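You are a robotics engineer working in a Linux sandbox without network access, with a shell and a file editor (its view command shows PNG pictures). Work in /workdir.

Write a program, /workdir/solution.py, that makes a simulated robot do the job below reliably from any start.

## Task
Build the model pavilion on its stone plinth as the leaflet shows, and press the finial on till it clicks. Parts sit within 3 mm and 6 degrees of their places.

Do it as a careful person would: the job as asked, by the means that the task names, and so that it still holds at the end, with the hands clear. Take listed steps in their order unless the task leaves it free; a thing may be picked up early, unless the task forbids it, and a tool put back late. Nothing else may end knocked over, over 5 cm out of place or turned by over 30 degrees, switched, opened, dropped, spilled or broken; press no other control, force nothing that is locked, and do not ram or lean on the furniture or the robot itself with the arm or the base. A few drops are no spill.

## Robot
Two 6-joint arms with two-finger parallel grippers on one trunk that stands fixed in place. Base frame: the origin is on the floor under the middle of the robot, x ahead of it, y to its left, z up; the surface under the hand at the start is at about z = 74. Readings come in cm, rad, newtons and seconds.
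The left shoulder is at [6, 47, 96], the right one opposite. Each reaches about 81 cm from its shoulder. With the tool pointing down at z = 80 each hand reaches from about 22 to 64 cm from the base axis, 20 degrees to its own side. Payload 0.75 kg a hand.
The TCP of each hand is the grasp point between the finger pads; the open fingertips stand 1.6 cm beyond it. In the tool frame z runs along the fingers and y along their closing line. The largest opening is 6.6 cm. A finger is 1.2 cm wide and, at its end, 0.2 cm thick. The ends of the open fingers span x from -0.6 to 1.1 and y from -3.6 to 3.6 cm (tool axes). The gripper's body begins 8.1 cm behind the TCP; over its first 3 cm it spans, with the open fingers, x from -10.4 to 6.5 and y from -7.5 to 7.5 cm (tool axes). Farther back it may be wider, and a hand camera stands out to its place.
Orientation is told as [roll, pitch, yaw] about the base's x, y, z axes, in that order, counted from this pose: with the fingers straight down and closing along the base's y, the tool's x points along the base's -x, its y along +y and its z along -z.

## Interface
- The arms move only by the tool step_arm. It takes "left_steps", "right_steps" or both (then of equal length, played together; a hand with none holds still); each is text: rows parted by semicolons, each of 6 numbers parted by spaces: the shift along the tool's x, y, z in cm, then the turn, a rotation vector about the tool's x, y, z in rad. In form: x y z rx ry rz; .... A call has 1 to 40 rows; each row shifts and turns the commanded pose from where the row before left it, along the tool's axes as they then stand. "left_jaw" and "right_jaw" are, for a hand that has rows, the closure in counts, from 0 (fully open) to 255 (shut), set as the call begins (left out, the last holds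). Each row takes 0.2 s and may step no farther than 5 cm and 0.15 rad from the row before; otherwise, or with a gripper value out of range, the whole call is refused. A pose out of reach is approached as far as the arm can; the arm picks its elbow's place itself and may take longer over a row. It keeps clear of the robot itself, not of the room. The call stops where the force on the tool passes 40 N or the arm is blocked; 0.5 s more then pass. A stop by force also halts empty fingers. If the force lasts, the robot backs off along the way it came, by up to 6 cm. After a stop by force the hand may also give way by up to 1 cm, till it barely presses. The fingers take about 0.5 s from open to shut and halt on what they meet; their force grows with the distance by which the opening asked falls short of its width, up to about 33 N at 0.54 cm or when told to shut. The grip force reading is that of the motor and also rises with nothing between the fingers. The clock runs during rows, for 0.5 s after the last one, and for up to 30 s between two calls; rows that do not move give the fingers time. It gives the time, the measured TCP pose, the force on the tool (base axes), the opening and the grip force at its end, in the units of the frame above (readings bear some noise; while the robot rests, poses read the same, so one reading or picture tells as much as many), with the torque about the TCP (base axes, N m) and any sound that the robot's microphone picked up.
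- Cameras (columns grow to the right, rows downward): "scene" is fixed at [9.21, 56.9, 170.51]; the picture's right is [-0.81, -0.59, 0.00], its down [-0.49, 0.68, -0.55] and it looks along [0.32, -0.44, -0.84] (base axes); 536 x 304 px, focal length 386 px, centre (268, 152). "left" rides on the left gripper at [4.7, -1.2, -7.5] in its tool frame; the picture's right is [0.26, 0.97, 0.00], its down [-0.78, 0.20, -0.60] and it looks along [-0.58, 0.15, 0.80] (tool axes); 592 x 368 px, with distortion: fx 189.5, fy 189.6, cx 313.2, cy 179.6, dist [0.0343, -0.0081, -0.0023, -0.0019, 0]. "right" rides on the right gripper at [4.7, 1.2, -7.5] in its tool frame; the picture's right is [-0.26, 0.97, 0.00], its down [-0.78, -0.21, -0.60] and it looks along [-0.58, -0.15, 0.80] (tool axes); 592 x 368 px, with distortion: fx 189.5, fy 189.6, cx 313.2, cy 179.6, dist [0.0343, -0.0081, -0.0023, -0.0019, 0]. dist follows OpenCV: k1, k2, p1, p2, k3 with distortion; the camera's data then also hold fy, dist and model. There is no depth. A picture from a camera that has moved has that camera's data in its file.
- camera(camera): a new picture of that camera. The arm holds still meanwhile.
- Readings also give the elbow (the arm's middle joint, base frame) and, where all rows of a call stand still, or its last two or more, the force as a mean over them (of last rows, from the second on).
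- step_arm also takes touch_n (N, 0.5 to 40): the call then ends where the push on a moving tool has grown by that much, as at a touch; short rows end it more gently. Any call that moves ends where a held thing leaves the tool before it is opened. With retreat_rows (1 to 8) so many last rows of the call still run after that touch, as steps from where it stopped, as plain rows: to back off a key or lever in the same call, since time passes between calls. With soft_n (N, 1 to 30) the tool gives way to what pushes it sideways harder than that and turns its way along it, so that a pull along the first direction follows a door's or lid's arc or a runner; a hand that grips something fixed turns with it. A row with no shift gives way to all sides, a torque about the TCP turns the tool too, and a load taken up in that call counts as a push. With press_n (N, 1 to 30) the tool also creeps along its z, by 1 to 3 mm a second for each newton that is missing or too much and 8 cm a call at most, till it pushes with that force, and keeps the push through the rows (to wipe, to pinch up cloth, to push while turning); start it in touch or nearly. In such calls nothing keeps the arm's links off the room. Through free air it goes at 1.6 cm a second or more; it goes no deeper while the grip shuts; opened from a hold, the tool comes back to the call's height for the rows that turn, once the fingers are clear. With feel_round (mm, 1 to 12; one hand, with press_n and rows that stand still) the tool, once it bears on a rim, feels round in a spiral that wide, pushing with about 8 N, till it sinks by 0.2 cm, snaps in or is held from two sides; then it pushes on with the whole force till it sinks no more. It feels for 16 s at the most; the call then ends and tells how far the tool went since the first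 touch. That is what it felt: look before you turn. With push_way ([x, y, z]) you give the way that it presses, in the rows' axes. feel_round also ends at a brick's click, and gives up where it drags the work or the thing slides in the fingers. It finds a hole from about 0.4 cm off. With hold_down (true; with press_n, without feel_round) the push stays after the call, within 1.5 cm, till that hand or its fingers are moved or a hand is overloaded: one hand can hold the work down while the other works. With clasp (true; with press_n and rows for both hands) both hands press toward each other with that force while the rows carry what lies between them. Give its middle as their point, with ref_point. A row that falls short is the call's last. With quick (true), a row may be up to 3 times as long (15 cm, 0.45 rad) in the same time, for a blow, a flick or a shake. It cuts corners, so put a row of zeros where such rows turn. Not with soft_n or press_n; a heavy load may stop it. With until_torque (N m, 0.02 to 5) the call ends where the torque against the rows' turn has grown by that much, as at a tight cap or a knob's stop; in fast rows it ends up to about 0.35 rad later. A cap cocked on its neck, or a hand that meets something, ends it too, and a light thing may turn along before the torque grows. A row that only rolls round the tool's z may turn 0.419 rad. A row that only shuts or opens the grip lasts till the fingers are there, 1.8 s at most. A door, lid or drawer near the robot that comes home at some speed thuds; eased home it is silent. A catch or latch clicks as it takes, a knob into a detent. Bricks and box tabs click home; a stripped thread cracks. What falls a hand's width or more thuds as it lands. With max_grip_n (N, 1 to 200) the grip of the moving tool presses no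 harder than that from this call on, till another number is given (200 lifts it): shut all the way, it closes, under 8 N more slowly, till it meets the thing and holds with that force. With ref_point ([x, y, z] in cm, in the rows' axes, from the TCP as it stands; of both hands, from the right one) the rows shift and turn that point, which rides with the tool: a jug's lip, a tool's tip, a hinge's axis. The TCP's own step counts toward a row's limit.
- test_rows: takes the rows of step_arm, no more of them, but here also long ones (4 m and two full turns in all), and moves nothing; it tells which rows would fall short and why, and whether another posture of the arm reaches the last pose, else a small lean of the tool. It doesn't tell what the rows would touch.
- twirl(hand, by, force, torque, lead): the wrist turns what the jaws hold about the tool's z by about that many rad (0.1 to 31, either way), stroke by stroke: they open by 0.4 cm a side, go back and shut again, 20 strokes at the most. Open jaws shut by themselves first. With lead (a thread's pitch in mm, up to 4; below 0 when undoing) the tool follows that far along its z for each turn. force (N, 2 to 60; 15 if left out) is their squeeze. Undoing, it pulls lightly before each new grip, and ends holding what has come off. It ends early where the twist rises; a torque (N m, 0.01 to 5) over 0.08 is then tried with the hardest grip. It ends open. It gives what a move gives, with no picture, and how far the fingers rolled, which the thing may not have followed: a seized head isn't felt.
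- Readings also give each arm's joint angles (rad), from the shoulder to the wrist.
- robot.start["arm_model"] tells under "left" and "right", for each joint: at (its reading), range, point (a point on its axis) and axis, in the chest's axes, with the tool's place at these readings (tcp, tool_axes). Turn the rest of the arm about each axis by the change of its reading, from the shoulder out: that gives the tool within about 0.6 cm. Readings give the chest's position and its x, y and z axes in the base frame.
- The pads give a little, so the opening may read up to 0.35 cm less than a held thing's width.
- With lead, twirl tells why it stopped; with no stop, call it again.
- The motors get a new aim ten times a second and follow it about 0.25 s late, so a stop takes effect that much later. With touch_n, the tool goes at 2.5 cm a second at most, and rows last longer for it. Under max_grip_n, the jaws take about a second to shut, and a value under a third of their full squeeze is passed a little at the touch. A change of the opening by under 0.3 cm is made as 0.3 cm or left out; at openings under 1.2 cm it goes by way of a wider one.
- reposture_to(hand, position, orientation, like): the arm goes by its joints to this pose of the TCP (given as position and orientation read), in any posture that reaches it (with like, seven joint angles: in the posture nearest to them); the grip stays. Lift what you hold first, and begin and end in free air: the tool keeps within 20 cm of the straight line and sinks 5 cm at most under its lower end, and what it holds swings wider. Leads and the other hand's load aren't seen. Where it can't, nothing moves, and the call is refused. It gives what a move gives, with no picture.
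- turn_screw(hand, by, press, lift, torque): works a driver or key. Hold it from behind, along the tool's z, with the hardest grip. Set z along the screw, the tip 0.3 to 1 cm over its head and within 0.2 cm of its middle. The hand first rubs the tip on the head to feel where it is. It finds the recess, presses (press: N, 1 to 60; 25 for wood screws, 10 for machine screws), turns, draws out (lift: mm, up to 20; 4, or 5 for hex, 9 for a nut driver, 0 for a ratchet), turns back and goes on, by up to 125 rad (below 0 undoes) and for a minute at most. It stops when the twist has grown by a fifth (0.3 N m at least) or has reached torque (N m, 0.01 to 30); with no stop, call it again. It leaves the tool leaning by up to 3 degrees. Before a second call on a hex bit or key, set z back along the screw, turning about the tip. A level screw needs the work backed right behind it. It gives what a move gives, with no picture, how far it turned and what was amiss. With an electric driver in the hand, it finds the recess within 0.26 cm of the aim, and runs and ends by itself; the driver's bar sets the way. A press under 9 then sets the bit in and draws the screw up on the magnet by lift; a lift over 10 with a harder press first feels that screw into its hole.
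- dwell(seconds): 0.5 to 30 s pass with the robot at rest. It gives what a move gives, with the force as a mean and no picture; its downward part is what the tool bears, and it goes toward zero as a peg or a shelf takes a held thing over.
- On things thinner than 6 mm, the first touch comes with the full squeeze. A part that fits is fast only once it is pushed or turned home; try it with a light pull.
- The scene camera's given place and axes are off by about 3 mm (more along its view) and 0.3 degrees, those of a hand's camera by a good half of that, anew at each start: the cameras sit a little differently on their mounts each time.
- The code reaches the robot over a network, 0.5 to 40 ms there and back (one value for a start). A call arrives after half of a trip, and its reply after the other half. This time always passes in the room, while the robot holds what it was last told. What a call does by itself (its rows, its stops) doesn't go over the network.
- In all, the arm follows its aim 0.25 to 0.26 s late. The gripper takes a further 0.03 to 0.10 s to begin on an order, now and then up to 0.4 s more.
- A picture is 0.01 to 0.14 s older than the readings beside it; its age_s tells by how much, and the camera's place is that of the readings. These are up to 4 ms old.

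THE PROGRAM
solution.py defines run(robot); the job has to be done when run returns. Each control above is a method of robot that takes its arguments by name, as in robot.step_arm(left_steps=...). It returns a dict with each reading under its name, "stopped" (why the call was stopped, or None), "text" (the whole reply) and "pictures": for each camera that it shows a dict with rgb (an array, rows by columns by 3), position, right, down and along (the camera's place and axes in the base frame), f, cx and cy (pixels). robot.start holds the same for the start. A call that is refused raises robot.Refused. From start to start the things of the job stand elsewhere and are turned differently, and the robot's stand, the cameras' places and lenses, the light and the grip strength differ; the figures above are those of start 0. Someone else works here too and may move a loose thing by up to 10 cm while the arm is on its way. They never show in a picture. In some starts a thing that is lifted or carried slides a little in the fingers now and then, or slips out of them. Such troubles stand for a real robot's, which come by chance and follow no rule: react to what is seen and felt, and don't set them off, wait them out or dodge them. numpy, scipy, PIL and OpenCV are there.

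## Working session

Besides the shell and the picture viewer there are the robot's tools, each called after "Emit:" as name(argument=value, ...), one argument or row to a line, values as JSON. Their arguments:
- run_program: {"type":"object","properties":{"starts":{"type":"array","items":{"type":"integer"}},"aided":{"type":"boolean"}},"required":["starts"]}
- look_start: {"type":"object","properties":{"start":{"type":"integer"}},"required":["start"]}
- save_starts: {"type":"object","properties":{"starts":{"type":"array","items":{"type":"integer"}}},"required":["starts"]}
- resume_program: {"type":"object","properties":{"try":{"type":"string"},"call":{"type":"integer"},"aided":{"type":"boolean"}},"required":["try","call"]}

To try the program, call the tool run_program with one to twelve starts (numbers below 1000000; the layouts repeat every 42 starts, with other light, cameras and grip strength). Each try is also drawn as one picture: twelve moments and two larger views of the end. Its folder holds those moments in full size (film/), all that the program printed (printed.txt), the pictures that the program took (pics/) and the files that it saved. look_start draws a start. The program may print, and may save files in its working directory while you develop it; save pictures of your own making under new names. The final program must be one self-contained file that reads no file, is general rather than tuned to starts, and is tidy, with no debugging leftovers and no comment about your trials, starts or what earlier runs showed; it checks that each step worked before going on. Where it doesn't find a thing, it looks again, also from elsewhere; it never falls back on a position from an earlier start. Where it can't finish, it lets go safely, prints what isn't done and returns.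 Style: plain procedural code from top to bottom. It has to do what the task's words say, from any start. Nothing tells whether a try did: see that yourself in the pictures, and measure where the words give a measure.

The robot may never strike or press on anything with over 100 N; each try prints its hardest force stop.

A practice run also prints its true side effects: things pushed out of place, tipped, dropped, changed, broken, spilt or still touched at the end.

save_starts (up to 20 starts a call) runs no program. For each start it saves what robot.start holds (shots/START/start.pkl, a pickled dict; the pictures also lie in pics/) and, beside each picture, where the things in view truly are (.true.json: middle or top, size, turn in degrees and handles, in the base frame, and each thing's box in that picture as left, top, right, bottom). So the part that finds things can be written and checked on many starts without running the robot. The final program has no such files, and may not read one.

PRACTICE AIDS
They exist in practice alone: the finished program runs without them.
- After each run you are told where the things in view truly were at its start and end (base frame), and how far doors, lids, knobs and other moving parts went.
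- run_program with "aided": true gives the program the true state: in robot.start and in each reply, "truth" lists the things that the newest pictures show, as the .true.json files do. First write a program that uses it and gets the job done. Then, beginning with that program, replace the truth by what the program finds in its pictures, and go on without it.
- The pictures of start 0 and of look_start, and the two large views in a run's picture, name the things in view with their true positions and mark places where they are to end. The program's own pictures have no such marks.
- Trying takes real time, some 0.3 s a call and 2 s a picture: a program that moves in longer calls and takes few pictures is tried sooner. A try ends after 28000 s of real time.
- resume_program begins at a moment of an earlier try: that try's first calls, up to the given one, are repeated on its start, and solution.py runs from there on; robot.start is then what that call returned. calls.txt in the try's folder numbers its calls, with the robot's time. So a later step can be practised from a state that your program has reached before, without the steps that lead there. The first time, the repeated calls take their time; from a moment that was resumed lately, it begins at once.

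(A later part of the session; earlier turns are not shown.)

```bash
cd /workdir && cat src/40_vision.py src/50_motion.py
```

```text
# ---------------------------------------------------------------- pictures

def project(view, points):
    """Pixel places of points, and whether they lie in the picture."""
    local = (points - view['pose'][:3, 3]) @ view['pose'][:3, :3]
    depth = np.maximum(local[..., 2], 0.2)
    x, y = local[..., 0] / depth, local[..., 1] / depth
    k1, k2, p1, p2 = view['distortion'][:4]
    spread = np.minimum(x * x + y * y, 4.0)
    gain = 1 + k1 * spread + k2 * spread ** 2
    near_x, near_y = np.clip(x, -2, 2), np.clip(y, -2, 2)
    bent = np.stack([x * gain + 2 * p1 * near_x * near_y + p2 * (spread + 2 * near_x ** 2),
                     y * gain + 2 * p2 * near_x * near_y + p1 * (spread + 2 * near_y ** 2)], -1)
    pixels = bent * view['focal'] + view['centre']
    return pixels, (local[..., 2] > 1) & ((pixels > 2) & (pixels < view['size'] - 3)).all(-1)


def sample(image, pixels):
    """The image, from 0 to 1, at a two-dimensional array of pixel places."""
    values = cv2.remap(image, pixels.astype(np.float32), None, cv2.INTER_LINEAR, borderMode=cv2.BORDER_REPLICATE)
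    return values / np.float32(np.iinfo(image.dtype).max)


def lens(picture):
    return {'focal': np.array([picture['f'], picture.get('fy', picture['f'])]),
            'centre': np.array([picture['cx'], picture['cy']]) - 0.5,
            'distortion': np.array(picture.get('dist', np.zeros(5))),
            'size': np.array(picture['rgb'].shape[1::-1])}


def silhouette(view, things):
    """The pixels that these things cover, and a little more."""
    mask = np.zeros(view['size'][::-1], np.uint8)
    for thing in things:
        for body in thing['shape']['solids']:
            points = carry(thing['pose'], body['points'])
            if ((points - view['pose'][:3, 3]) @ view['pose'][:3, 2]).max() > 1:
                cv2.fillConvexPoly(mask, cv2.convexHull(project(view, points)[0].round().astype(np.int32)), 255)
    return cv2.dilate(mask, np.ones((7, 7), np.uint8))


def colours_in(picture):
    """A picture in linear light, with a map for each colour of how much each pixel has it."""
    light = (picture['rgb'].astype(np.float32) / 255) ** 2.2
    red, green, blue = np.moveaxis(np.log(cv2.GaussianBlur(light, (0, 0), 0.6) + 0.002), -1, 0)
    warm, golden = red - green, green - blue
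    wood = (warm > 0.45) & (warm < 1.1) & (np.abs(golden - warm) < 0.3)
    level, cast = np.median([green[wood], (golden - warm)[wood]], 1) if wood.sum() > 2000 else (np.log(0.1), 0)
    bright = green - level
    maps = [ramp(warm - 0.5 * golden, 0.65, 1.15),
            ramp(-warm, 0.1, 0.6) * ramp(golden, -0.15, 0.1),
            ramp(golden - 0.5 * warm, 0.7, 1.15) * ramp(warm, -0.15, 0.05),
            ramp(-warm, -0.5, -0.3) * ramp(warm, -0.45, -0.25) * ramp(-golden, -1.0, -0.75) * ramp(bright, -0.3, 0.5),
            ramp(warm, 0.2, 0.35) * ramp(-warm, -1.2, -0.9) * ramp(warm - golden, -0.8, -0.5) * ramp(bright, 0.1, 0.7),
            ramp(golden - warm - cast, 0.15, 0.85) * ramp(warm, -0.15, 0.0)]
    return {'light': np.uint16(light * 65535), 'maps': np.uint8(np.array(maps) * 255)}


def in_sight(view, points):
    """Pixel places of points, and whether they lie in the picture and clear of the hand's own fingers."""
    pixels, shown = project(view, points)
    column, row = np.moveaxis(np.clip(pixels, 0, view['size'] - 1).astype(int), -1, 0)
    return pixels, shown & (view['blind'][row, column] == 0)


def first_hits(eye, points, things):
    """For rays from eye to points: how far along they first meet a thing (1 at the point), and its colour."""
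    reach, colour = np.full(len(points), np.inf), np.full(len(points), -1)
    ways = unit(points - eye)
    for thing in things:
        middle = middle_of(thing) - eye
        near = np.flatnonzero(middle @ middle - np.maximum(ways @ middle, 0) ** 2 < thing['shape']['radius'] ** 2)
        if len(near) == 0:
            continue
        start = (eye - thing['pose'][:3, 3]) @ thing['pose'][:3, :3]
        rays = (points[near] - eye) @ thing['pose'][:3, :3]
        for body in thing['shape']['solids']:
            slope = rays @ body['faces'][:, :3].T + 1e-12
            crossing = -(body['faces'][:, :3] @ start + body['faces'][:, 3]) / slope
            enter = np.where(slope < 0, crossing, 0).max(1)
            hit = (enter < np.where(slope > 0, crossing, np.inf).min(1)) & (enter < reach[near])
            reach[near[hit]] = enter[hit]
            colour[near[hit]] = COLOURS.index(body['colour'])
    return reach, colour


def outline(view, thing, scene):
    """The samples of a thing's edges that this view should show, with their outward normals in the picture."""
    edges, pose, eye = thing['shape']['edges'], thing['pose'], view['pose'][:3, 3]
    points = carry(pose, edges[:, :3])
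    along, face_a, face_b = (edges[:, k:k + 3] @ pose[:3, :3].T for k in (3, 6, 9))
    sort, colour = edges[:, 12].astype(int), edges[:, 13].astype(int)
    toward, distance = unit(eye - points), length(eye - points)
    front_a, front_b = (toward * face_a).sum(1), (toward * face_b).sum(1)
    border = (sort != RIM) & (front_a * front_b < 0)
    pixels, shown = in_sight(view, points)
    shown &= border | ((sort == RIM) & (front_a > 0.25)) | ((sort == CREASE) & (np.minimum(front_a, front_b) > 0.2))
    keep = np.flatnonzero(shown)
    scale = distance[keep] / view['focal'][0]
    outward = np.where((sort == RIM)[:, None], face_b, face_a + face_b)[keep]
    across = unit(np.cross(along[keep], toward[keep]))
    across *= np.where((across * outward).sum(1) < 0, -1, 1)[:, None]
    step = across * scale[:, None]
    reach, met = first_hits(eye, np.r_[points[keep] - 1.0 * step, points[keep] + 2.5 * step], scene + view['blockers'])
    gap = ((reach - 1).reshape(2, -1) * distance[keep])
    own, beyond = met.reshape(2, -1)
    slack = 0.5 + 8 * scale
    free = (gap.min(0) > -slack) & (own == colour[keep])
    run = unit(project(view, points[keep] + 0.01 * along[keep])[0] - pixels[keep])
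    normals = np.c_[run[:, 1], -run[:, 0]]
    normals *= np.sign(((project(view, points[keep] + step)[0] - pixels[keep]) * normals).sum(1))[:, None]
    found = {'points': points[keep], 'pixels': pixels[keep], 'normals': normals, 'colour': colour[keep],
             'rim': sort[keep] == RIM, 'border': border[keep] & (beyond != colour[keep]),
             'rough': edges[keep, 14] / scale, 'index': keep}
    return {name: values[free] for name, values in found.items()}


def match_edges(view, edges, span):
    """Looks up to span pixels to both sides of each edge sample; gives the offsets and which are sound."""
    count = len(edges['pixels'])
    if count == 0 or span == 0:
        return np.zeros(count), edges['border'] | edges['rim']
    steps = np.arange(-span - 4, span + 4.01, 0.5)
    places = edges['pixels'][:, None] + edges['normals'][:, None] * steps[:, None]
    sideways = (edges['normals'][:, ::-1] * [0.8, -0.8])[:, None]
    light = sum(sample(view['light'], places + k * sideways) for k in (-1, 0, 1)) / 3
    member = np.stack([sample(colour_map, places) for colour_map in view['maps']])[edges['colour'], np.arange(count)]
    shade = np.log(light.sum(2) + 0.01)
    member, shade = cv2.blur(member, (3, 1)), cv2.blur(shade, (3, 1))
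    inner, outer = np.roll(member, 3, 1), np.roll(member, -3, 1)
    darker = np.roll(shade, 3, 1) - np.roll(shade, -3, 1)
    crease = 2 * np.minimum(np.abs(darker), 0.45) * np.minimum(inner, outer) * (span <= 3)
    score = np.where(edges['border'][:, None], inner - outer,
                     np.where(edges['rim'][:, None], np.tanh(1.5 * darker) * (0.5 + inner / 2), crease))
    score = score * (np.abs(steps) <= span + 0.5) * (sample(view['blind'], places) < 0.5)
    best = (score - 0.2 * np.abs(steps) / span).argmax(1)
    rows = np.arange(count)
    contrast = light[rows, np.maximum(best - 4, 0)] - light[rows, np.minimum(best + 4, len(steps) - 1)]
    slope = ((np.roll(light, 1, 1) - np.roll(light, -1, 1)) * contrast[:, None]).sum(2)
    shiny = edges['border'] & (edges['colour'] == COLOURS.index('gold'))
    slope[shiny] = -np.gradient(member, axis=1)[shiny]
    slope = cv2.GaussianBlur(slope, (5, 1), 1.0)
    peak = np.where(np.abs(np.arange(len(steps)) - best[:, None]) <= 3, slope, -np.inf).argmax(1)
    peak = np.clip(peak, 1, len(steps) - 2)
    before, top, after = slope[rows, peak - 1], slope[rows, peak], slope[rows, peak + 1]
    offsets = steps[peak] + 0.25 * np.clip((before - after) / np.minimum(before - 2 * top + after, -1e-12), -2, 2)
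    return offsets, (score[rows, best] > 0.3) & (top >= np.maximum(before, after))


def leverage(view, edges, origin):
    """By how many pixels each edge sample moves outward with a step of its thing about origin, and of the view."""
    points = edges['points']
    pull = ((project(view, points + 0.001 * np.eye(3)[:, None])[0] - edges['pixels']) * edges['normals']).sum(2).T / 0.001
    return np.c_[pull, np.cross(points - origin, pull), -pull, np.cross(view['pose'][:3, 3] - points, pull)]


def evidence(edges, rows, weight):
    """The normal matrix of these rows, less what a common shift or swelling of the edges would explain."""
    common = np.c_[0.1 * edges['normals'], 0.3 * edges['border'], 0.3 * edges['rim']]
    shared = (common.T * weight) @ rows
    return (rows.T * weight) @ rows - shared.T @ np.linalg.solve((common.T * weight) @ common + np.eye(4), shared)


def fit(views, groups, scene, spans, view_slack):
    """Moves rigid groups of things, and the views, till the things' edges lie on those in the pictures.

    A group is (things, slack): slack is a 6 x 6 matrix whose columns are the steps by which the group
    may be off, about the origin of its first thing. view_slack tells the same of each camera as six figures.
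    Gives the information matrix of all steps, in units of their slack. A span of 0 only foretells it.
    """
    slacks = [slack for _, slack in groups] + [np.diag(row) for row in np.broadcast_to(view_slack, (len(views), 6))]
    total = np.zeros(6 * len(slacks))
    for span in spans:
        blocks = []
        for v, view in enumerate(views, len(groups)):
            for g, (things, slack) in enumerate(groups):
                for thing in things:
                    edges = outline(view, thing, scene)
                    offsets, sound = match_edges(view, edges, span)
                    if sound.any():
                        rows = leverage(view, edges, things[0]['pose'][:3, 3])
                        blocks.append((edges, np.c_[rows[:, :6] @ slack, rows[:, 6:] @ slacks[v], offsets],
                                       sound / ((0.15 + 0.15 * (span or 2)) ** 2 + edges['rough'] ** 2),
                                       np.r_[6 * g:6 * g + 6, 6 * v:6 * v + 6, -1]))
        step = np.zeros(len(total))
        for softness in (6, 3, 2, 1.5, 1.5) if span else (1,):
            normal = np.zeros((len(total) + 1,) * 2)
            for edges, rows, weight, index in blocks:
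                miss = rows @ np.r_[step, -1][index]
                normal[np.ix_(index, index)] += evidence(edges, rows, weight / (1 + weight * (miss / softness) ** 2) ** 2)
            step = np.linalg.solve(normal[:-1, :-1] + np.eye(len(total)), normal[:-1, -1] - total)
        total += step
        moves = [slack @ part for slack, part in zip(slacks, step.reshape(-1, 6))]
        for (things, _), move in zip(groups, moves):
            motion = nudged(things[0]['pose'], move) @ inverse(things[0]['pose'])
            for thing in things:
                thing['pose'] = motion @ thing['pose']
        for view, move in zip(views, moves[len(groups):]):
            view['pose'] = nudged(view['pose'], move)
    return normal[:-1, :-1]


def agreement(views, thing, scene, least=12):
    """The share of a thing's borders and rims that the views show where they should be, of least samples or more."""
    good = count = 0
    for view in views:
        edges = outline(view, thing, scene)
        offsets, sound = match_edges(view, edges, 3)
        telling = edges['border'] | edges['rim']
        good += (telling & sound & (np.abs(offsets) < 1 + edges['rough'])).sum()
        count += telling.sum()
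    return good / max(count, least)


# ---------------------------------------------------------------- moving

LOWEST = np.array([-1.9, -1.5, 0.5, -2.85, 0.3, -2.9])
HIGHEST = np.array([1.9, 1.19, 2.9, 2.85, 2.1, 2.9])
EASY_MARGIN = np.array([0.3, 0.3, 0.7, 1.0, 0.4, 0.5])
DRAWN_IN = np.array([0.0, -0.35, 1.75, 0.0, 1.45, 0.0])
FRICTION_LAG = np.array([0.004, 0.011, 0.007, 0.003, 0.003, 0.006])


def strain(joints):
    """How near postures are to the joints' limits; infinite beyond them."""
    margin = np.minimum(joints - LOWEST, HIGHEST - joints)
    return np.where(margin.min(-1) < 0, np.inf, (ramp(-margin, -EASY_MARGIN, 0) ** 2).sum(-1))


def other_arm(world, arm):
    return world['arms'][OTHER[arm['hand']]]


def surroundings(world, arm):
    """All that an arm and what it holds may meet."""
    return [ROOM] + without(world['things'], arm['held']) + arm_things(other_arm(world, arm))


def hand_room(tools, opening, things, far=5.0):
    balls = hand_balls(opening)
    return np.minimum((gaps(carry(tools, balls[:, :3]), things, far + balls[:, 3]) - balls[:, 3]).min(-1), far)


def arm_room(arm, joints, things, far=5.0):
    """The least gap between things and an arm with its load, for a stack of postures."""
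    tools = tool_pose(arm, joints)
    forearm = carry(elbow_pose(arm, joints), np.outer([10, 18, 25], Z))
    room = np.minimum(hand_room(tools, arm['width'], things, far), gaps(forearm, things, far + 4).min(-1) - 4)
    if arm['held']:
        room = np.minimum(room, gaps(carry(tools @ arm['grip'], arm['held']['shape']['probes']), things, far).min(-1))
    return room


def take_readings(world, reply):
    """Notes where the arms are, and whether they still hold their parts."""
    for hand, arm in world['arms'].items():
        pose = shift(reply[hand + '_position'] - SHOULDER[hand])
        pose[:3, :3] = Rotation.from_euler('xyz', reply[hand + '_orientation']).as_matrix() * [-1, 1, -1]
        arm.update(joints=backward(pose), width=reply[hand + '_width'], angles=reply[hand + '_joint angles'])
        if arm['held'] and arm['width'] < 0.15:
            lose(world, arm['held'])
        if arm['held']:
            arm['held']['pose'] = tool_pose(arm) @ arm['grip']


def lose(world, part):
    """Notes that a part is not where it was thought to be."""
    world['things'] = without(world['things'], part)
    world['lost'] = without(world['lost'], part) + [part]
    for arm in world['arms'].values():
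        if arm['held'] is part:
            arm['held'] = None


def play(world, arm, poses, still=0, opening=None):
    """Sends an arm's command through poses, told relative to its shoulder; tells whether all rows ran."""
    hand, poses = arm['hand'], list(poses) or [arm['command']]
    poses += poses[-1:] * still
    jaw = {} if opening is None else {hand + '_jaw': int(np.clip(255 * (1 - opening / WIDE_OPEN), 0, 255))}
    for first in range(0, len(poses), 40):
        rows, before = [], arm['joints']
        for pose in poses[first:first + 40]:
            step = difference(inverse(arm['command']) @ pose, np.eye(4))
            step /= max(1, length(step[:3]) / 4.9, length(step[3:]) / 0.148)
            row = np.r_[step[:3].round(2), step[3:].round(3)]
            arm['command'] = arm['command'] @ nudged(np.eye(4), row)
            rows.append(' '.join(f'{value:.3f}' for value in row))
        reply = world['robot'].step_arm(**{hand + '_steps': '; '.join(rows)}, **jaw)
        take_readings(world, reply)
        world['clicked'] |= 'click' in reply['text']
        if reply['stopped'] or 'approached as far as' in reply['text']:
            arm['command'], arm['sag'] = forward(arm['joints']), usual_sag(arm['joints'])
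            return False
        lead, moved = backward(arm['command']) - arm['joints'], arm['joints'] - before
        arm['sag'] = np.where(np.abs(moved) > 0.003, lead - np.sign(moved) * FRICTION_LAG,
                              np.clip(arm['sag'], lead - FRICTION_LAG, lead + FRICTION_LAG))
    return True


def usual_sag(joints):
    """How far the command has to lead the joints to bear the arm's weight."""
    return np.array([0, -0.009 * (np.sin(joints[1] + ELBOW_OFFSET) + np.sin(joints[1] + joints[2])), -0.005, 0, 0, 0])


def anchor(world, arm):
    """Tells the robot the commanded pose outright, since rows only add to it."""
    pose = shift(SHOULDER[arm['hand']]) @ arm['command']
    orientation = Rotation.from_matrix(pose[:3, :3] * [-1, 1, -1]).as_euler('xyz')
    try:
        take_readings(world, world['robot'].reposture_to(hand=arm['hand'], position=pose[:3, 3].tolist(),
                                                         orientation=orientation.tolist(), like=arm['angles']))
    except world['robot'].Refused:
        pass


def path_through(postures, ease=True):
    """Postures along straight lines between these, spaced so that each makes one row."""
    fine = np.vstack([np.linspace(a, b, 30) for a, b in zip(postures, postures[1:])])
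    tools = forward(fine)
    turns = Rotation.from_matrix(tools[:, :3, :3])
    effort = np.max([length(np.diff(tools[:, :3, 3], axis=0)) / 4, (turns[1:] * turns[:-1].inv()).magnitude() / 0.135,
                     np.abs(np.diff(fine, axis=0)).max(1) / 0.16], 0)
    done = np.r_[0, np.cumsum(effort + 1e-9)]
    count = int(done[-1]) + 1 + 3 * ease
    paces = np.minimum(np.minimum(np.arange(count), np.arange(count)[::-1]) + 1, 3 if ease else 1)
    marks = done[-1] * np.cumsum(paces) / paces.sum()
    return np.stack([np.interp(marks, done, joint) for joint in fine.T], 1)


def drawn_in(joints, share):
    return joints + share * (DRAWN_IN - joints) * [0, 1, 1, 0, 0, 0]


def route(arm, goal, things):
    """The best way to a posture, drawing the arm in as far as needed, and by how much it lacks room."""
    ends = np.array([arm['joints'], goal])
    end_room, end_places = arm_room(arm, ends, things, 3), tool_pose(arm, ends)[:, :3, 3]
    best = None, np.inf
    for first, last in sorted(itertools.product((0, 0.15, 0.35, 0.65, 1), repeat=2), key=sum):
        postures = [ends[0], drawn_in(ends[0], first), drawn_in(goal, last), goal]
        path = path_through(postures)
        away = length(tool_pose(arm, path)[:, None, :3, 3] - end_places)
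        wanted = np.minimum(3, (end_room - 0.3 + 0.15 * away).min(1))
        lack = (wanted - arm_room(arm, path, things, 3)).max()
        if lack < best[1]:
            best = postures, lack
        if lack <= 0:
            break
    return best


def travel(world, arm, goal, opening=None):
    """Moves an arm by its joints to a posture; the other arm makes way if it has to."""
    other = other_arm(world, arm)
    postures, lack = route(arm, goal, surroundings(world, arm))
    crowded = arm_room(arm, path_through(postures), arm_things(other)).min() < 2
    if (lack > 0 or crowded) and not other['held'] and not other['fixed']:
        arm['fixed'] = True
        park(world, other)
        arm['fixed'] = False
        postures, lack = route(arm, goal, surroundings(world, arm))
    if lack > 2:
        return False
    anchor(world, arm)
    arm['drift'] = np.eye(4)
    lag = np.clip((goal - path_through(postures)[-3]) / 0.01, -1, 1) * FRICTION_LAG
    commands = [backward(arm['command'])] + [joints + usual_sag(joints) + lag for joints in postures[1:]]
    arrived = play(world, arm, forward(path_through(commands)), 2, opening)
    if arrived:
        arm['sag'] = commands[-1] - arm['joints'] - lag
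    return arrived


def glide(world, arm, goal, tolerance=0.5, opening=None):
    """Moves a tool along a straight line to a pose, and corrects it; tells whether it got there."""
    for _ in range(6):
        here = tool_pose(arm)
        step = difference(goal, here)
        count = int(max(length(step[:3]) / 0.6, length(step[3:]) / 0.05)) + 1
        path = joints_for(arm, np.array([nudged(here, step * (k + 1) / count) for k in range(count)]))
        lead = arm['sag'] + np.clip((path[-1] - arm['joints']) / 0.002, -1, 1) * FRICTION_LAG
        if not play(world, arm, forward(path + lead), 1, opening):
            return False
        miss = length(difference(goal, tool_pose(arm)) * [1, 1, 1, 5, 5, 5])
        if miss < tolerance or length((forward(arm['joints'] + arm['sag']) - forward(arm['joints']))[:3, 3]) > 3.5:
            break
    return miss < tolerance + 0.2


def park(world, arm):
    if np.abs(arm['joints'] - DRAWN_IN).max() > 0.1:
        travel(world, arm, DRAWN_IN)


def view_from(world, arm, joints):
    """What is known of a hand camera's view before its picture is taken."""
    view = dict(arm['lens'], pose=tool_pose(arm, joints) @ camera_mount(arm['hand'], arm['errors']))
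    return dict(view, hand=arm['hand'], joints=joints, blind=silhouette(view, arm_things(arm, joints)[:2]),
                blockers=arm_things(other_arm(world, arm)))


def look(world, arm):
    picture = world['robot'].camera(camera=arm['hand'])['pictures'][arm['hand']]
    return view_from(world, arm, arm['joints']) | colours_in(picture)


def vantages(world, arm, target, near, far, things):
    """Postures, clear of things, from which a hand's camera sees target at a distance between near and far."""
    draw = world['random'].uniform([-2, 0, -2.2, -0.5, -0.6, near], [2, 1.6, 2.2, 0.5, -0.35, far], (1200, 6))
    heading, tilt, twist, across, down, distance = draw.T
    toward = target - SHOULDER[arm['hand']]
    tools = spin(Z, np.arctan2(toward[1], toward[0]) + heading) @ spin(Y, np.pi - tilt) @ spin(Z, twist)
    rays = unit(np.c_[across, down, np.ones(len(draw))]) * distance[:, None]
    tools[:, :3, 3] = target - carry(tools @ CAMERA_MOUNT[arm['hand']], rays[:, None])[:, 0]
    joints = joints_for(arm, tools)
    joints = joints[strain(joints) < 1.2]
    return joints[arm_room(arm, joints, things, 3) > 2.5]
```

```bash
cd /workdir && cat src/60_search.py src/70_grasps.py
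```

```text
# ---------------------------------------------------------------- finding things

CELL = 0.5
WORKTOP = np.array([[14, -72, TABLE_Z + 0.25], [92, 68, TABLE_Z + 8]])
ERROR_SPREAD = np.repeat([0.03, 0.03, 0.17, 0.003, 0.5, 0.01], 3)
VIEW_SLACK = np.repeat([0.08, 0.003], 3)
ON_TABLE = np.diag([1, 1, 0, 0, 0, 0.15])
YAWS = spin(Z, np.radians(np.arange(0, 360, 7.5)))


def colour_volume(views, bounds, known=()):
    """For a grid of points: how much of each colour the views show there, beside the known things."""
    axes = [np.arange(low, high, CELL) for low, high in bounds.T]
    total = np.zeros((len(views[0]['maps']), *map(len, axes)), np.float32)
    weights = np.full_like(total[0], 0.1)
    for view in views:
        view = dict(view, blind=view['blind'] | silhouette(view, known))
        for level, z in enumerate(axes[2]):
            sheet = np.stack(np.meshgrid(*axes[:2], z, indexing='ij'), -1)[:, :, 0]
            pixels, shown = in_sight(view, sheet)
            weight = shown * 1500 / ((sheet - view['pose'][:3, 3]) ** 2 + 100).sum(-1)
            total[..., level] += np.stack([sample(colour_map, pixels) for colour_map in view['maps']]) * weight
            weights[..., level] += weight
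    return {'values': total / weights, 'low': bounds[0]}


def stands_clear(kind, pose, known):
    room = gaps(carry(pose, np.vstack([SHAPES[kind]['middle'], SHAPES[kind]['probes']])), known)
    return room[0] > 0.6 and (room < 0).mean() < 0.1


def colour_marks(kind, rest):
    """A kind's main colour, and the points that should and should not have it when it lies in this pose."""
    solids = [body for body in SHAPES[kind]['solids'] if body['colour'] != 'tan']
    corners = carry(rest, SHAPES[kind]['points'])
    cloud = np.random.default_rng(0).uniform(corners.min(0), np.minimum(corners.max(0), TABLE_Z + 7), (2000, 3))
    depth = np.min([body_gaps(body, carry(inverse(rest), cloud)) for body in solids], 0)
    within = cloud[depth < -0.1][:80]
    if kind == 'leaflet':
        beside = np.array([[x, 2 if abs(x) > 22 else -3, 0.3] for x in np.arange(-27, 28, 1.5)])
        return COLOURS.index('stone'), within, carry(rest, beside)
    footprint = ConvexHull((corners[:, None, :2] + circle(1.1, 8)).reshape(-1, 2))
    border = footprint.points[np.r_[footprint.vertices, footprint.vertices[0]]]
    way = np.r_[0, np.cumsum(length(np.diff(border, axis=0)))]
    beside = np.stack([np.interp(np.linspace(0, way[-1], 36), way, axis) for axis in border.T], 1)
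    return COLOURS.index(solids[-1]['colour']), within, at_height(beside, within[:, 2].mean())


def proposals(volume, kind, turns, known, count):
    """The poses on the table, clear of known things, in which a kind best matches the colours."""
    trials = []
    for rest in rests(kind, turns):
        colour, within, beside = colour_marks(kind, rest)
        values = volume['values'][colour]
        strides = np.array(values.strides) // values.itemsize
        side = int(SHAPES[kind]['radius']) + 1
        seeds = np.argwhere(cv2.blur(values[:, :, :8].max(2), (side, side)) > 0.08)
        seeds = seeds[(seeds % (3 if kind == 'leaflet' else 1) == 0).all(1)]
        weights = np.repeat([1 / len(within), -0.8 / len(beside)], [len(within), len(beside)]).astype(np.float32)
        for yaw in YAWS[YAWS[:, 0, 1] > 0.7] if kind == 'leaflet' else YAWS:
            offsets = ((carry(yaw, np.r_[within, beside]) - volume['low'] * Z) / CELL).round().astype(int) @ strides
            trials.append((values.take((seeds @ strides[:2])[:, None] + offsets, mode='clip') @ weights, yaw @ rest))
    scores = np.array([trial[0] for trial in trials])
    turn, score = scores.argmax(0), scores.max(0)
    found = []
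    while len(found) < count and score.max(initial=0) > 0.1:
        best = score.argmax()
        pose = shift(np.r_[volume['low'][:2] + seeds[best] * CELL, 0]) @ trials[turn[best]][1]
        if stands_clear(kind, pose, known):
            found.append(pose)
        score[length(seeds - seeds[best]) * CELL < 2] = 0
    return found


def nearest_views(views, thing, count=4):
    def worth(view):
        shown = in_sight(view, carry(thing['pose'], thing['shape']['probes']))[1].mean()
        return shown / length(middle_of(thing) - view['pose'][:3, 3])
    return [dict(view) for view in sorted(views, key=worth, reverse=True)[:count]]


def look_alikes(kind):
    """Turns after which a kind looks nearly the same."""
    return {'plinth': spin(Z, QUARTER * np.arange(4)),
            'finial': shift(1.1 * Z) @ spin(Y, np.arange(6) * np.pi / 3) @ shift(-1.1 * Z)}.get(kind, [UPRIGHT])


def notch_green(views, pose, known):
    """How much green the views show where they should look through the notches of a beam in this pose."""
    points = carry(pose, np.array([[end + x, y, 1.3] for end in (-BAY, BAY) for x in (-0.4, 0, 0.4) for y in (-0.7, 0.7)]))
    total, weights = 0.5e-6, 1e-6
    for view in views:
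        eye = view['pose'][:3, 3]
        pixels, shown = in_sight(view, points)
        shown &= first_hits(eye, points, known + view['blockers'])[0] > 1
        shown &= np.isinf(first_hits(eye, points - 0.2 * pose[:3, 2], [make_thing('beam', pose)])[0])
        weight = shown * (((points - eye) @ pose[:3, 1]) / length(points - eye) ** 2) ** 2
        total += sample(view['maps'][COLOURS.index('green')], pixels[None])[0] @ weight
        weights += weight.sum()
    return total / weights


def best_match(views, kind, poses, known, slack=ON_TABLE):
    """Fits a kind from each of these poses; gives the thing that agrees best with the views, and how well."""
    best = None, 0.0
    for pose in poses:
        for turn in look_alikes(kind):
            thing = make_thing(kind, pose @ turn)
            near = nearest_views(views, thing)
            fit(near, [([thing], slack)], known + [thing], (7, 5, 3, 2), VIEW_SLACK)
            if kind == 'beam':
                thing['pose'] = min(thing['pose'] @ BEAM_ROLLS[::2],
                                    key=lambda each: notch_green(views, each, known) - 0.09 * each[2, 2])
            share = agreement(near, thing, known + [thing])
            if share > best[1] and stands_clear(kind, thing['pose'], known):
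                best = thing, share
        if best[1] > 0.6:
            break
    return best


def calibrate(world, views, things, slack, view_slack):
    """Fits the errors of both arms, so that their readings tell where the views were truly taken."""
    information = fit(views, [([thing], slack) for thing in things], world['things'], (4, 3, 2), view_slack)
    count = 6 * len(things)
    scale = np.tile(view_slack, len(views))
    prior = np.r_[np.ones(count), np.full(len(scale), 1e-3)]
    doubt = inverse(information + np.diag(prior))
    view_doubt = 4 * doubt[count:, count:] * np.outer(scale, scale) + np.diag(np.tile(VIEW_SLACK / 4, len(views)) ** 2)
    weight = np.linalg.cholesky(inverse(view_doubt)).T

    def view_steps(scaled):
        errors = dict(zip(HANDS, scaled.reshape(2, -1) * ERROR_SPREAD))
        return np.concatenate([difference(camera_pose(view['hand'], errors[view['hand']], view['joints']), view['pose'])
                               for view in views])

    start = np.concatenate([world['arms'][hand]['errors'] / ERROR_SPREAD for hand in HANDS])
    best = least_squares(lambda scaled: np.r_[scaled, weight @ view_steps(scaled)], start, method='lm', ftol=1e-4).x
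    for hand, scaled in zip(HANDS, best.reshape(2, -1)):
        world['arms'][hand]['errors'] = scaled * ERROR_SPREAD
    steps = view_steps(best)
    for view, step in zip(views, steps.reshape(-1, 6)):
        view['pose'] = nudged(view['pose'], step)
    following = doubt[:count, count:] @ np.linalg.solve(doubt[count:, count:], steps / scale)
    for thing, step in zip(things, following.reshape(-1, 6)):
        thing['pose'] = nudged(thing['pose'], slack @ step)


def plinth_in(view, guess):
    """The plinth as one view shows it, whatever is amiss with the view's pose, and how well it agrees."""
    best = None, 0.0
    if in_sight(view, carry(guess, SHAPES['plinth']['probes']))[1].mean() < 0.5:
        return best
    for pose in proposals(colour_volume([view], around(guess[:3, 3], 22, 2.6)), 'plinth', [UPRIGHT], [], 3) + [guess]:
        plinth = make_thing('plinth', max(pose @ look_alikes('plinth'), key=lambda each: each[:3, 0] @ guess[:3, 0]))
        fit([view], [([plinth], np.diag([2, 2, 2, 0.06, 0.06, 0.15]))], [plinth], (16, 12, 9, 6, 4, 3, 2), np.zeros(6))
        share = agreement([view], plinth, [plinth], least=200)
        if share > best[1]:
            best = plinth, share
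        if share > 0.8:
            break
    return best


def around(place, reach, height):
    """The bounds of the space over the table near a place."""
    return np.c_[np.clip([place[:2] - reach, place[:2] + reach], *WORKTOP[:, :2]), WORKTOP[0, 2] + [0, height]]


def overview(world, offset):
    """Views from high up over the whole table."""
    views = []
    for hand, arm in world['arms'].items():
        for heading, reach, tilt, twist in ((-0.1, 38, 0, -1.4), (0.4, 43, 0, -0.9), (0.8, 48, 0.05, -0.8),
                                            (0.55, 50, 0.1, 0.4), (0.75, 36, -0.1, 0.8)):
            joints = backward(spin(Z, -SIDE[hand] * (heading + offset)) @ shift([reach, 0, 9])
                              @ spin(Y, np.pi - tilt) @ spin(Z, -SIDE[hand] * twist))
            if travel(world, arm, joints, WIDE_OPEN):
                views.append(look(world, arm))
    return views


def views_around(world, arm, target, count, near, far):
    """Views of a place from postures that differ as much as may be."""
    postures = vantages(world, arm, target, near, far, [ROOM] + world['things'])
    chosen = [arm['joints']]
    for _ in range(min(count, len(postures))):
        apart = length((postures[:, None] - chosen) * [4, 2, 1.5, 1, 1, 0.6]).min(1)
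        chosen.append(postures[apart.argmax()])
    return [look(world, arm) for joints in sorted(chosen[1:], key=lambda joints: joints[5])
            if travel(world, arm, joints, WIDE_OPEN)]


def calibrate_on_plinth(world, views):
    """Finds the plinth and calibrates both arms on views of it, which are added to views."""
    volume = colour_volume(views, WORKTOP)
    world['things'] = [make_thing('unseen', np.eye(4))]
    world['things'] += [make_thing('leaflet', pose) for pose in proposals(volume, 'leaflet', [UPRIGHT], [], 1)]
    for pose in proposals(volume, 'plinth', [UPRIGHT], [], 4):
        plinth, share = max((plinth_in(view, guess) for view in nearest_views(views, make_thing('plinth', pose), 2)
                             for guess in pose @ look_alikes('plinth')), key=lambda sighting: sighting[1])
        if share > 0.7:
            break
    else:
        return None
    plinth['pose'] = shift([*plinth['pose'][:2, 3], TABLE_Z]) @ spin(Z, yaw_of(plinth['pose']))
    for hand in HANDS[::-1]:
        park(world, world['arms'][OTHER[hand]])
        views += views_around(world, world['arms'][hand], middle_of(plinth), 5, 22, 34)
    sound = []
    for view in views:
        seen, share = plinth_in(view, plinth['pose'])
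        if share > 0.72:
            view['pose'] = plinth['pose'] @ inverse(seen['pose']) @ view['pose']
            sound.append(view)
    if min(sum(view['hand'] == hand for view in sound) for hand in HANDS) < 4:
        return None
    world['things'] = [plinth]
    for _ in range(2):
        calibrate(world, sound, [plinth], 2 * ON_TABLE, 10 * VIEW_SLACK)
    for view in views:
        view['pose'] = camera_pose(view['hand'], world['arms'][view['hand']]['errors'], view['joints'])
    return plinth if min(agreement([view], plinth, [plinth]) for view in sound) > 0.5 else None


def survey(world, offset):
    """Calibrates the arms and finds the things on the table; tells whether the calibration is sound."""
    views = overview(world, offset)
    plinth = world['plinth'] = calibrate_on_plinth(world, views)
    if plinth is None:
        return False
    volume = colour_volume(views, WORKTOP)
    things = world['things']
    for kind in ('leaflet', 'rackful', 'large roof', 'small roof', 'lantern', 'table', *['beam'] * 4, 'finial'):
        if kind == 'finial':
            volume = colour_volume(views, WORKTOP, things)
        poses = proposals(volume, kind, [ON_SIDE, UPRIGHT] if kind == 'finial' else [UPRIGHT], things, 4)
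        thing, share = best_match(views, kind, poses, things)
        if share < 0.3 and kind != 'leaflet':
            continue
        if kind == 'rackful':
            things += [make_thing(name, thing['pose'] @ place) for name, place in [('rack', UPRIGHT)] + IN_RACK]
        elif thing:
            things.append(thing)
    calibrate(world, views, [thing for thing in things if thing['kind'] not in ('leaflet', 'rack')],
              0.3 * ON_TABLE, 3 * VIEW_SLACK)
    return True


# ---------------------------------------------------------------- choosing grasps

PAD = np.array([0.33, 0, 0.9])
BACKED_OFF = shift(-6 * Z)
PINCHES = {  # the width between the fingers, how many turns about z leave the part as it was, and where to pinch
    'table': (3.8, 24, shift([3.45 * Z])),
    'railing': (0.6, 2, shift([[x, 0, 3.6] for x in (-3.3, 0, 3.3)])),
    'column': (1.6, 24, shift(np.outer([2, 5.5, 7.5, 9.3], Z))),
    'beam': (1.6, 2, np.array([roll @ shift([x, 0, 1]) for roll in BEAM_ROLLS for x in (-7, -3.7, 0, 3.7, 7)])),
    'large roof': (5.1, 4, shift([4.95 * Z])),
    'lantern': (4.2, 4, shift([3 * Z])),
    'small roof': (2.35, 4, spin(Z, np.radians(np.arange(0, 90, 15))) @ shift(4.15 * Z)),
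    'finial': (2.3, 24, shift([0.85 * Z])),
}
HANDOVER_COST, STOP_COST = 1.5, 2.0


def symmetries(kind):
    count = PINCHES[kind][1]
    return spin(Z, np.arange(count) * 2 * np.pi / count)


def opening_for(kind):
    return min(PINCHES[kind][0] + 1.6, WIDE_OPEN)


@functools.cache
def grasps_of(kind):
    """Tool poses, in a part's frame, in which only the finger pads meet the part."""
    tilts = spin(Y, np.pi - np.radians(np.arange(-105, 106, 15 if kind in ('beam', 'column') else 7.5)))
    grasps = (PINCHES[kind][2][:, None] @ tilts @ shift(-PAD)).reshape(-1, 4, 4)
    return grasps[hand_room(grasps, PINCHES[kind][0] + 0.3, [make_thing(kind, UPRIGHT)]) > 0.1]


def hold_costs(arm, kind, tools, things):
    """How awkward it is for an arm to come to these tool poses and to leave them; infinite where it cannot."""
    costs = strain(joints_for(arm, tools))
    room = np.where(np.isfinite(costs), 1.0, 0.0)
    empty = dict(arm, width=opening_for(kind), held=None)
    for stage in tools, tools @ BACKED_OFF, tools @ shift(-3 * Z), shift(3 * Z) @ tools:
        able = room > 0
        joints = joints_for(arm, stage[able])
        room[able] = np.minimum(room[able], arm_room(empty, joints, things, 1) * np.isfinite(strain(joints)))
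    return np.where(room > 0, costs + 0.4 * (1 - room) + 0.3 * np.maximum(tools[..., 2, 0], 0), np.inf)


def wobble(grasps):
    """How readily a part turns in these grasps when it is pushed from below."""
    pads = carry(grasps, PAD[None])[..., 0, :]
    return (length(pads[..., :2]) / 3.2) ** 2 + 0.05 * pads[..., 2]


def place_costs(arm, kind, goal, grasps, things):
    """The cost of putting a part at its goal, for each of its symmetries and each grasp."""
    return 3 * hold_costs(arm, kind, goal @ symmetries(kind)[:, None] @ grasps, things) + wobble(grasps)


def meeting_costs(kind, grasp):
    """For each symmetry and grasp of a part: how near a second hand comes to the one that holds it."""
    balls = hand_balls(opening_for(kind))
    balls = balls[(np.arange(len(balls)) % 6 // 2 != 1) | (balls[:, 2] < -6)]
    theirs = carry(symmetries(kind)[:, None] @ grasps_of(kind), balls[:, :3])
    apart = (cdist(theirs.reshape(-1, 3), carry(grasp, balls[:, :3])) - balls[:, 3]).min(1)
    room = (apart.reshape(theirs.shape[:-1]) - balls[:, 3]).min(-1)
    return np.where(room > 0.6, HANDOVER_COST + 0.5 * ramp(-room, -2.5, -0.6), np.inf)


@functools.cache
def handover_costs(kind):
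    return np.array([meeting_costs(kind, grasp).min(0) for grasp in grasps_of(kind)])


def stops_for(kind, goal, things):
    """Poses on free parts of the table in which a part can be put down to be gripped anew."""
    spots = np.array([[x, y, TABLE_Z + 1] for x in range(22, 62, 2) for y in range(-50, 51, 2)], float)
    reach = length(SHAPES[kind]['points'][:, :2]).max()
    room = np.minimum(gaps(spots, without(things, ROOM), 25), gaps(spots + 8 * Z, [ROOM], 25) + reach / 2) - reach
    cramped = 100 * (room < 1) + 3 * np.maximum(5 - room, 0)
    chosen = [spots[(length(spots[:, :2] - wish) + cramped).argmin()] for wish in ([33, 0], [46, 28], [46, -28])]
    count = PINCHES[kind][1]
    turns = spin(Z, np.arange(0, 2 * np.pi / count - 0.01, np.pi / 6)) @ rests(kind, [shift(-goal[:3, 3]) @ goal])[0]
    return (shift(np.array(chosen) * [1, 1, 0])[:, None] @ turns).reshape(-1, 4, 4)


def plan_for(world, parts, goal):
    """The cheapest way to get one of these parts to its goal.

    'onward' tells for each hand and grasp what the rest of the way costs, and 'stops' with 'stop costs'
    the same for poses on the table. Handovers and stops are only weighed where they may pay.
    """
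    kind, arms = parts[0]['kind'], world['arms']
    grasps = grasps_of(kind)
    variants = symmetries(kind)[:, None] @ grasps
    things = [ROOM] + without(world['things'], *parts[:len(parts) == 1])
    onward = {hand: place_costs(arms[hand], kind, goal, grasps, things).min(0) for hand in HANDS}
    picks = [(part, hand, hold_costs(arms[hand], kind, part['pose'] @ variants, [ROOM] + without(world['things'], part)))
             for part in parts for hand in HANDS]
    plan = {'onward': onward, 'stops': np.zeros((0, 4, 4)), 'stop costs': np.zeros(0)}
    for bound in HANDOVER_COST + min(costs.min() for costs in onward.values()) + 0.3, 2 * STOP_COST, np.inf:
        part, hand, costs = min(((part, hand, costs + onward[hand]) for part, hand, costs in picks),
                                key=lambda pick: pick[2].min())
        plan.update(part=part, arm=arms[hand], grasp=variants.reshape(-1, 4, 4)[costs.argmin()], cost=costs.min())
        if plan['cost'] <= bound:
            return plan
        if bound == 2 * STOP_COST and kind not in ('railing', 'column'):
            plan['stops'] = stops_for(kind, goal, things)
            holds = {hand: hold_costs(arms[hand], kind, plan['stops'][:, None, None] @ variants, things).min(1)
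                     for hand in HANDS}
            for _ in range(2):
                plan['stop costs'] = STOP_COST + np.min([holds[hand] + onward[hand] for hand in HANDS], (0, 2))
                for hand in HANDS:
                    onward[hand] = np.minimum(onward[hand], (holds[hand] + plan['stop costs'][:, None]).min(0))
        for hand in HANDS * 2 if kind in ('railing', 'column', 'beam') else ():
            onward[hand] = np.minimum(onward[hand], (handover_costs(kind) + onward[OTHER[hand]]).min(1))


def slanting_pick(world, parts):
    """A grasp at an angle, in which the closing fingers turn a part that no hand reaches squarely."""
    best = {'cost': np.inf}
    for part, arm, slant in itertools.product(parts, world['arms'].values(), (-1, -0.75, -0.5, -0.25, 0.25, 0.5, 0.75, 1)):
        kind, things = part['kind'], without(world['things'], part)
        grasps = (symmetries(kind)[:, None] @ grasps_of(kind)).reshape(-1, 4, 4)
        grasps = grasps[np.abs((part['pose'] @ grasps)[:, 2, 1]) < 0.15]
        pads = carry(part['pose'] @ grasps, PAD[None])[:, 0]
        poses = shift(pads) @ spin(Z, slant) @ shift(-pads) @ part['pose']
        costs = (2 * hold_costs(arm, kind, poses @ grasps, [ROOM] + things) + 2 * slant ** 2 + 0.2 * wobble(grasps)
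                 + 10 * (gaps(carry(poses, part['shape']['probes']), things, 1) < 0.5).mean(1))
        if costs.min(initial=np.inf) < best['cost']:
            k = costs.argmin()
            best = {'cost': costs[k], 'part': part, 'arm': arm, 'grasp': inverse(part['pose']) @ poses[k] @ grasps[k],
                    'squared': grasps[k]}
    return best
```

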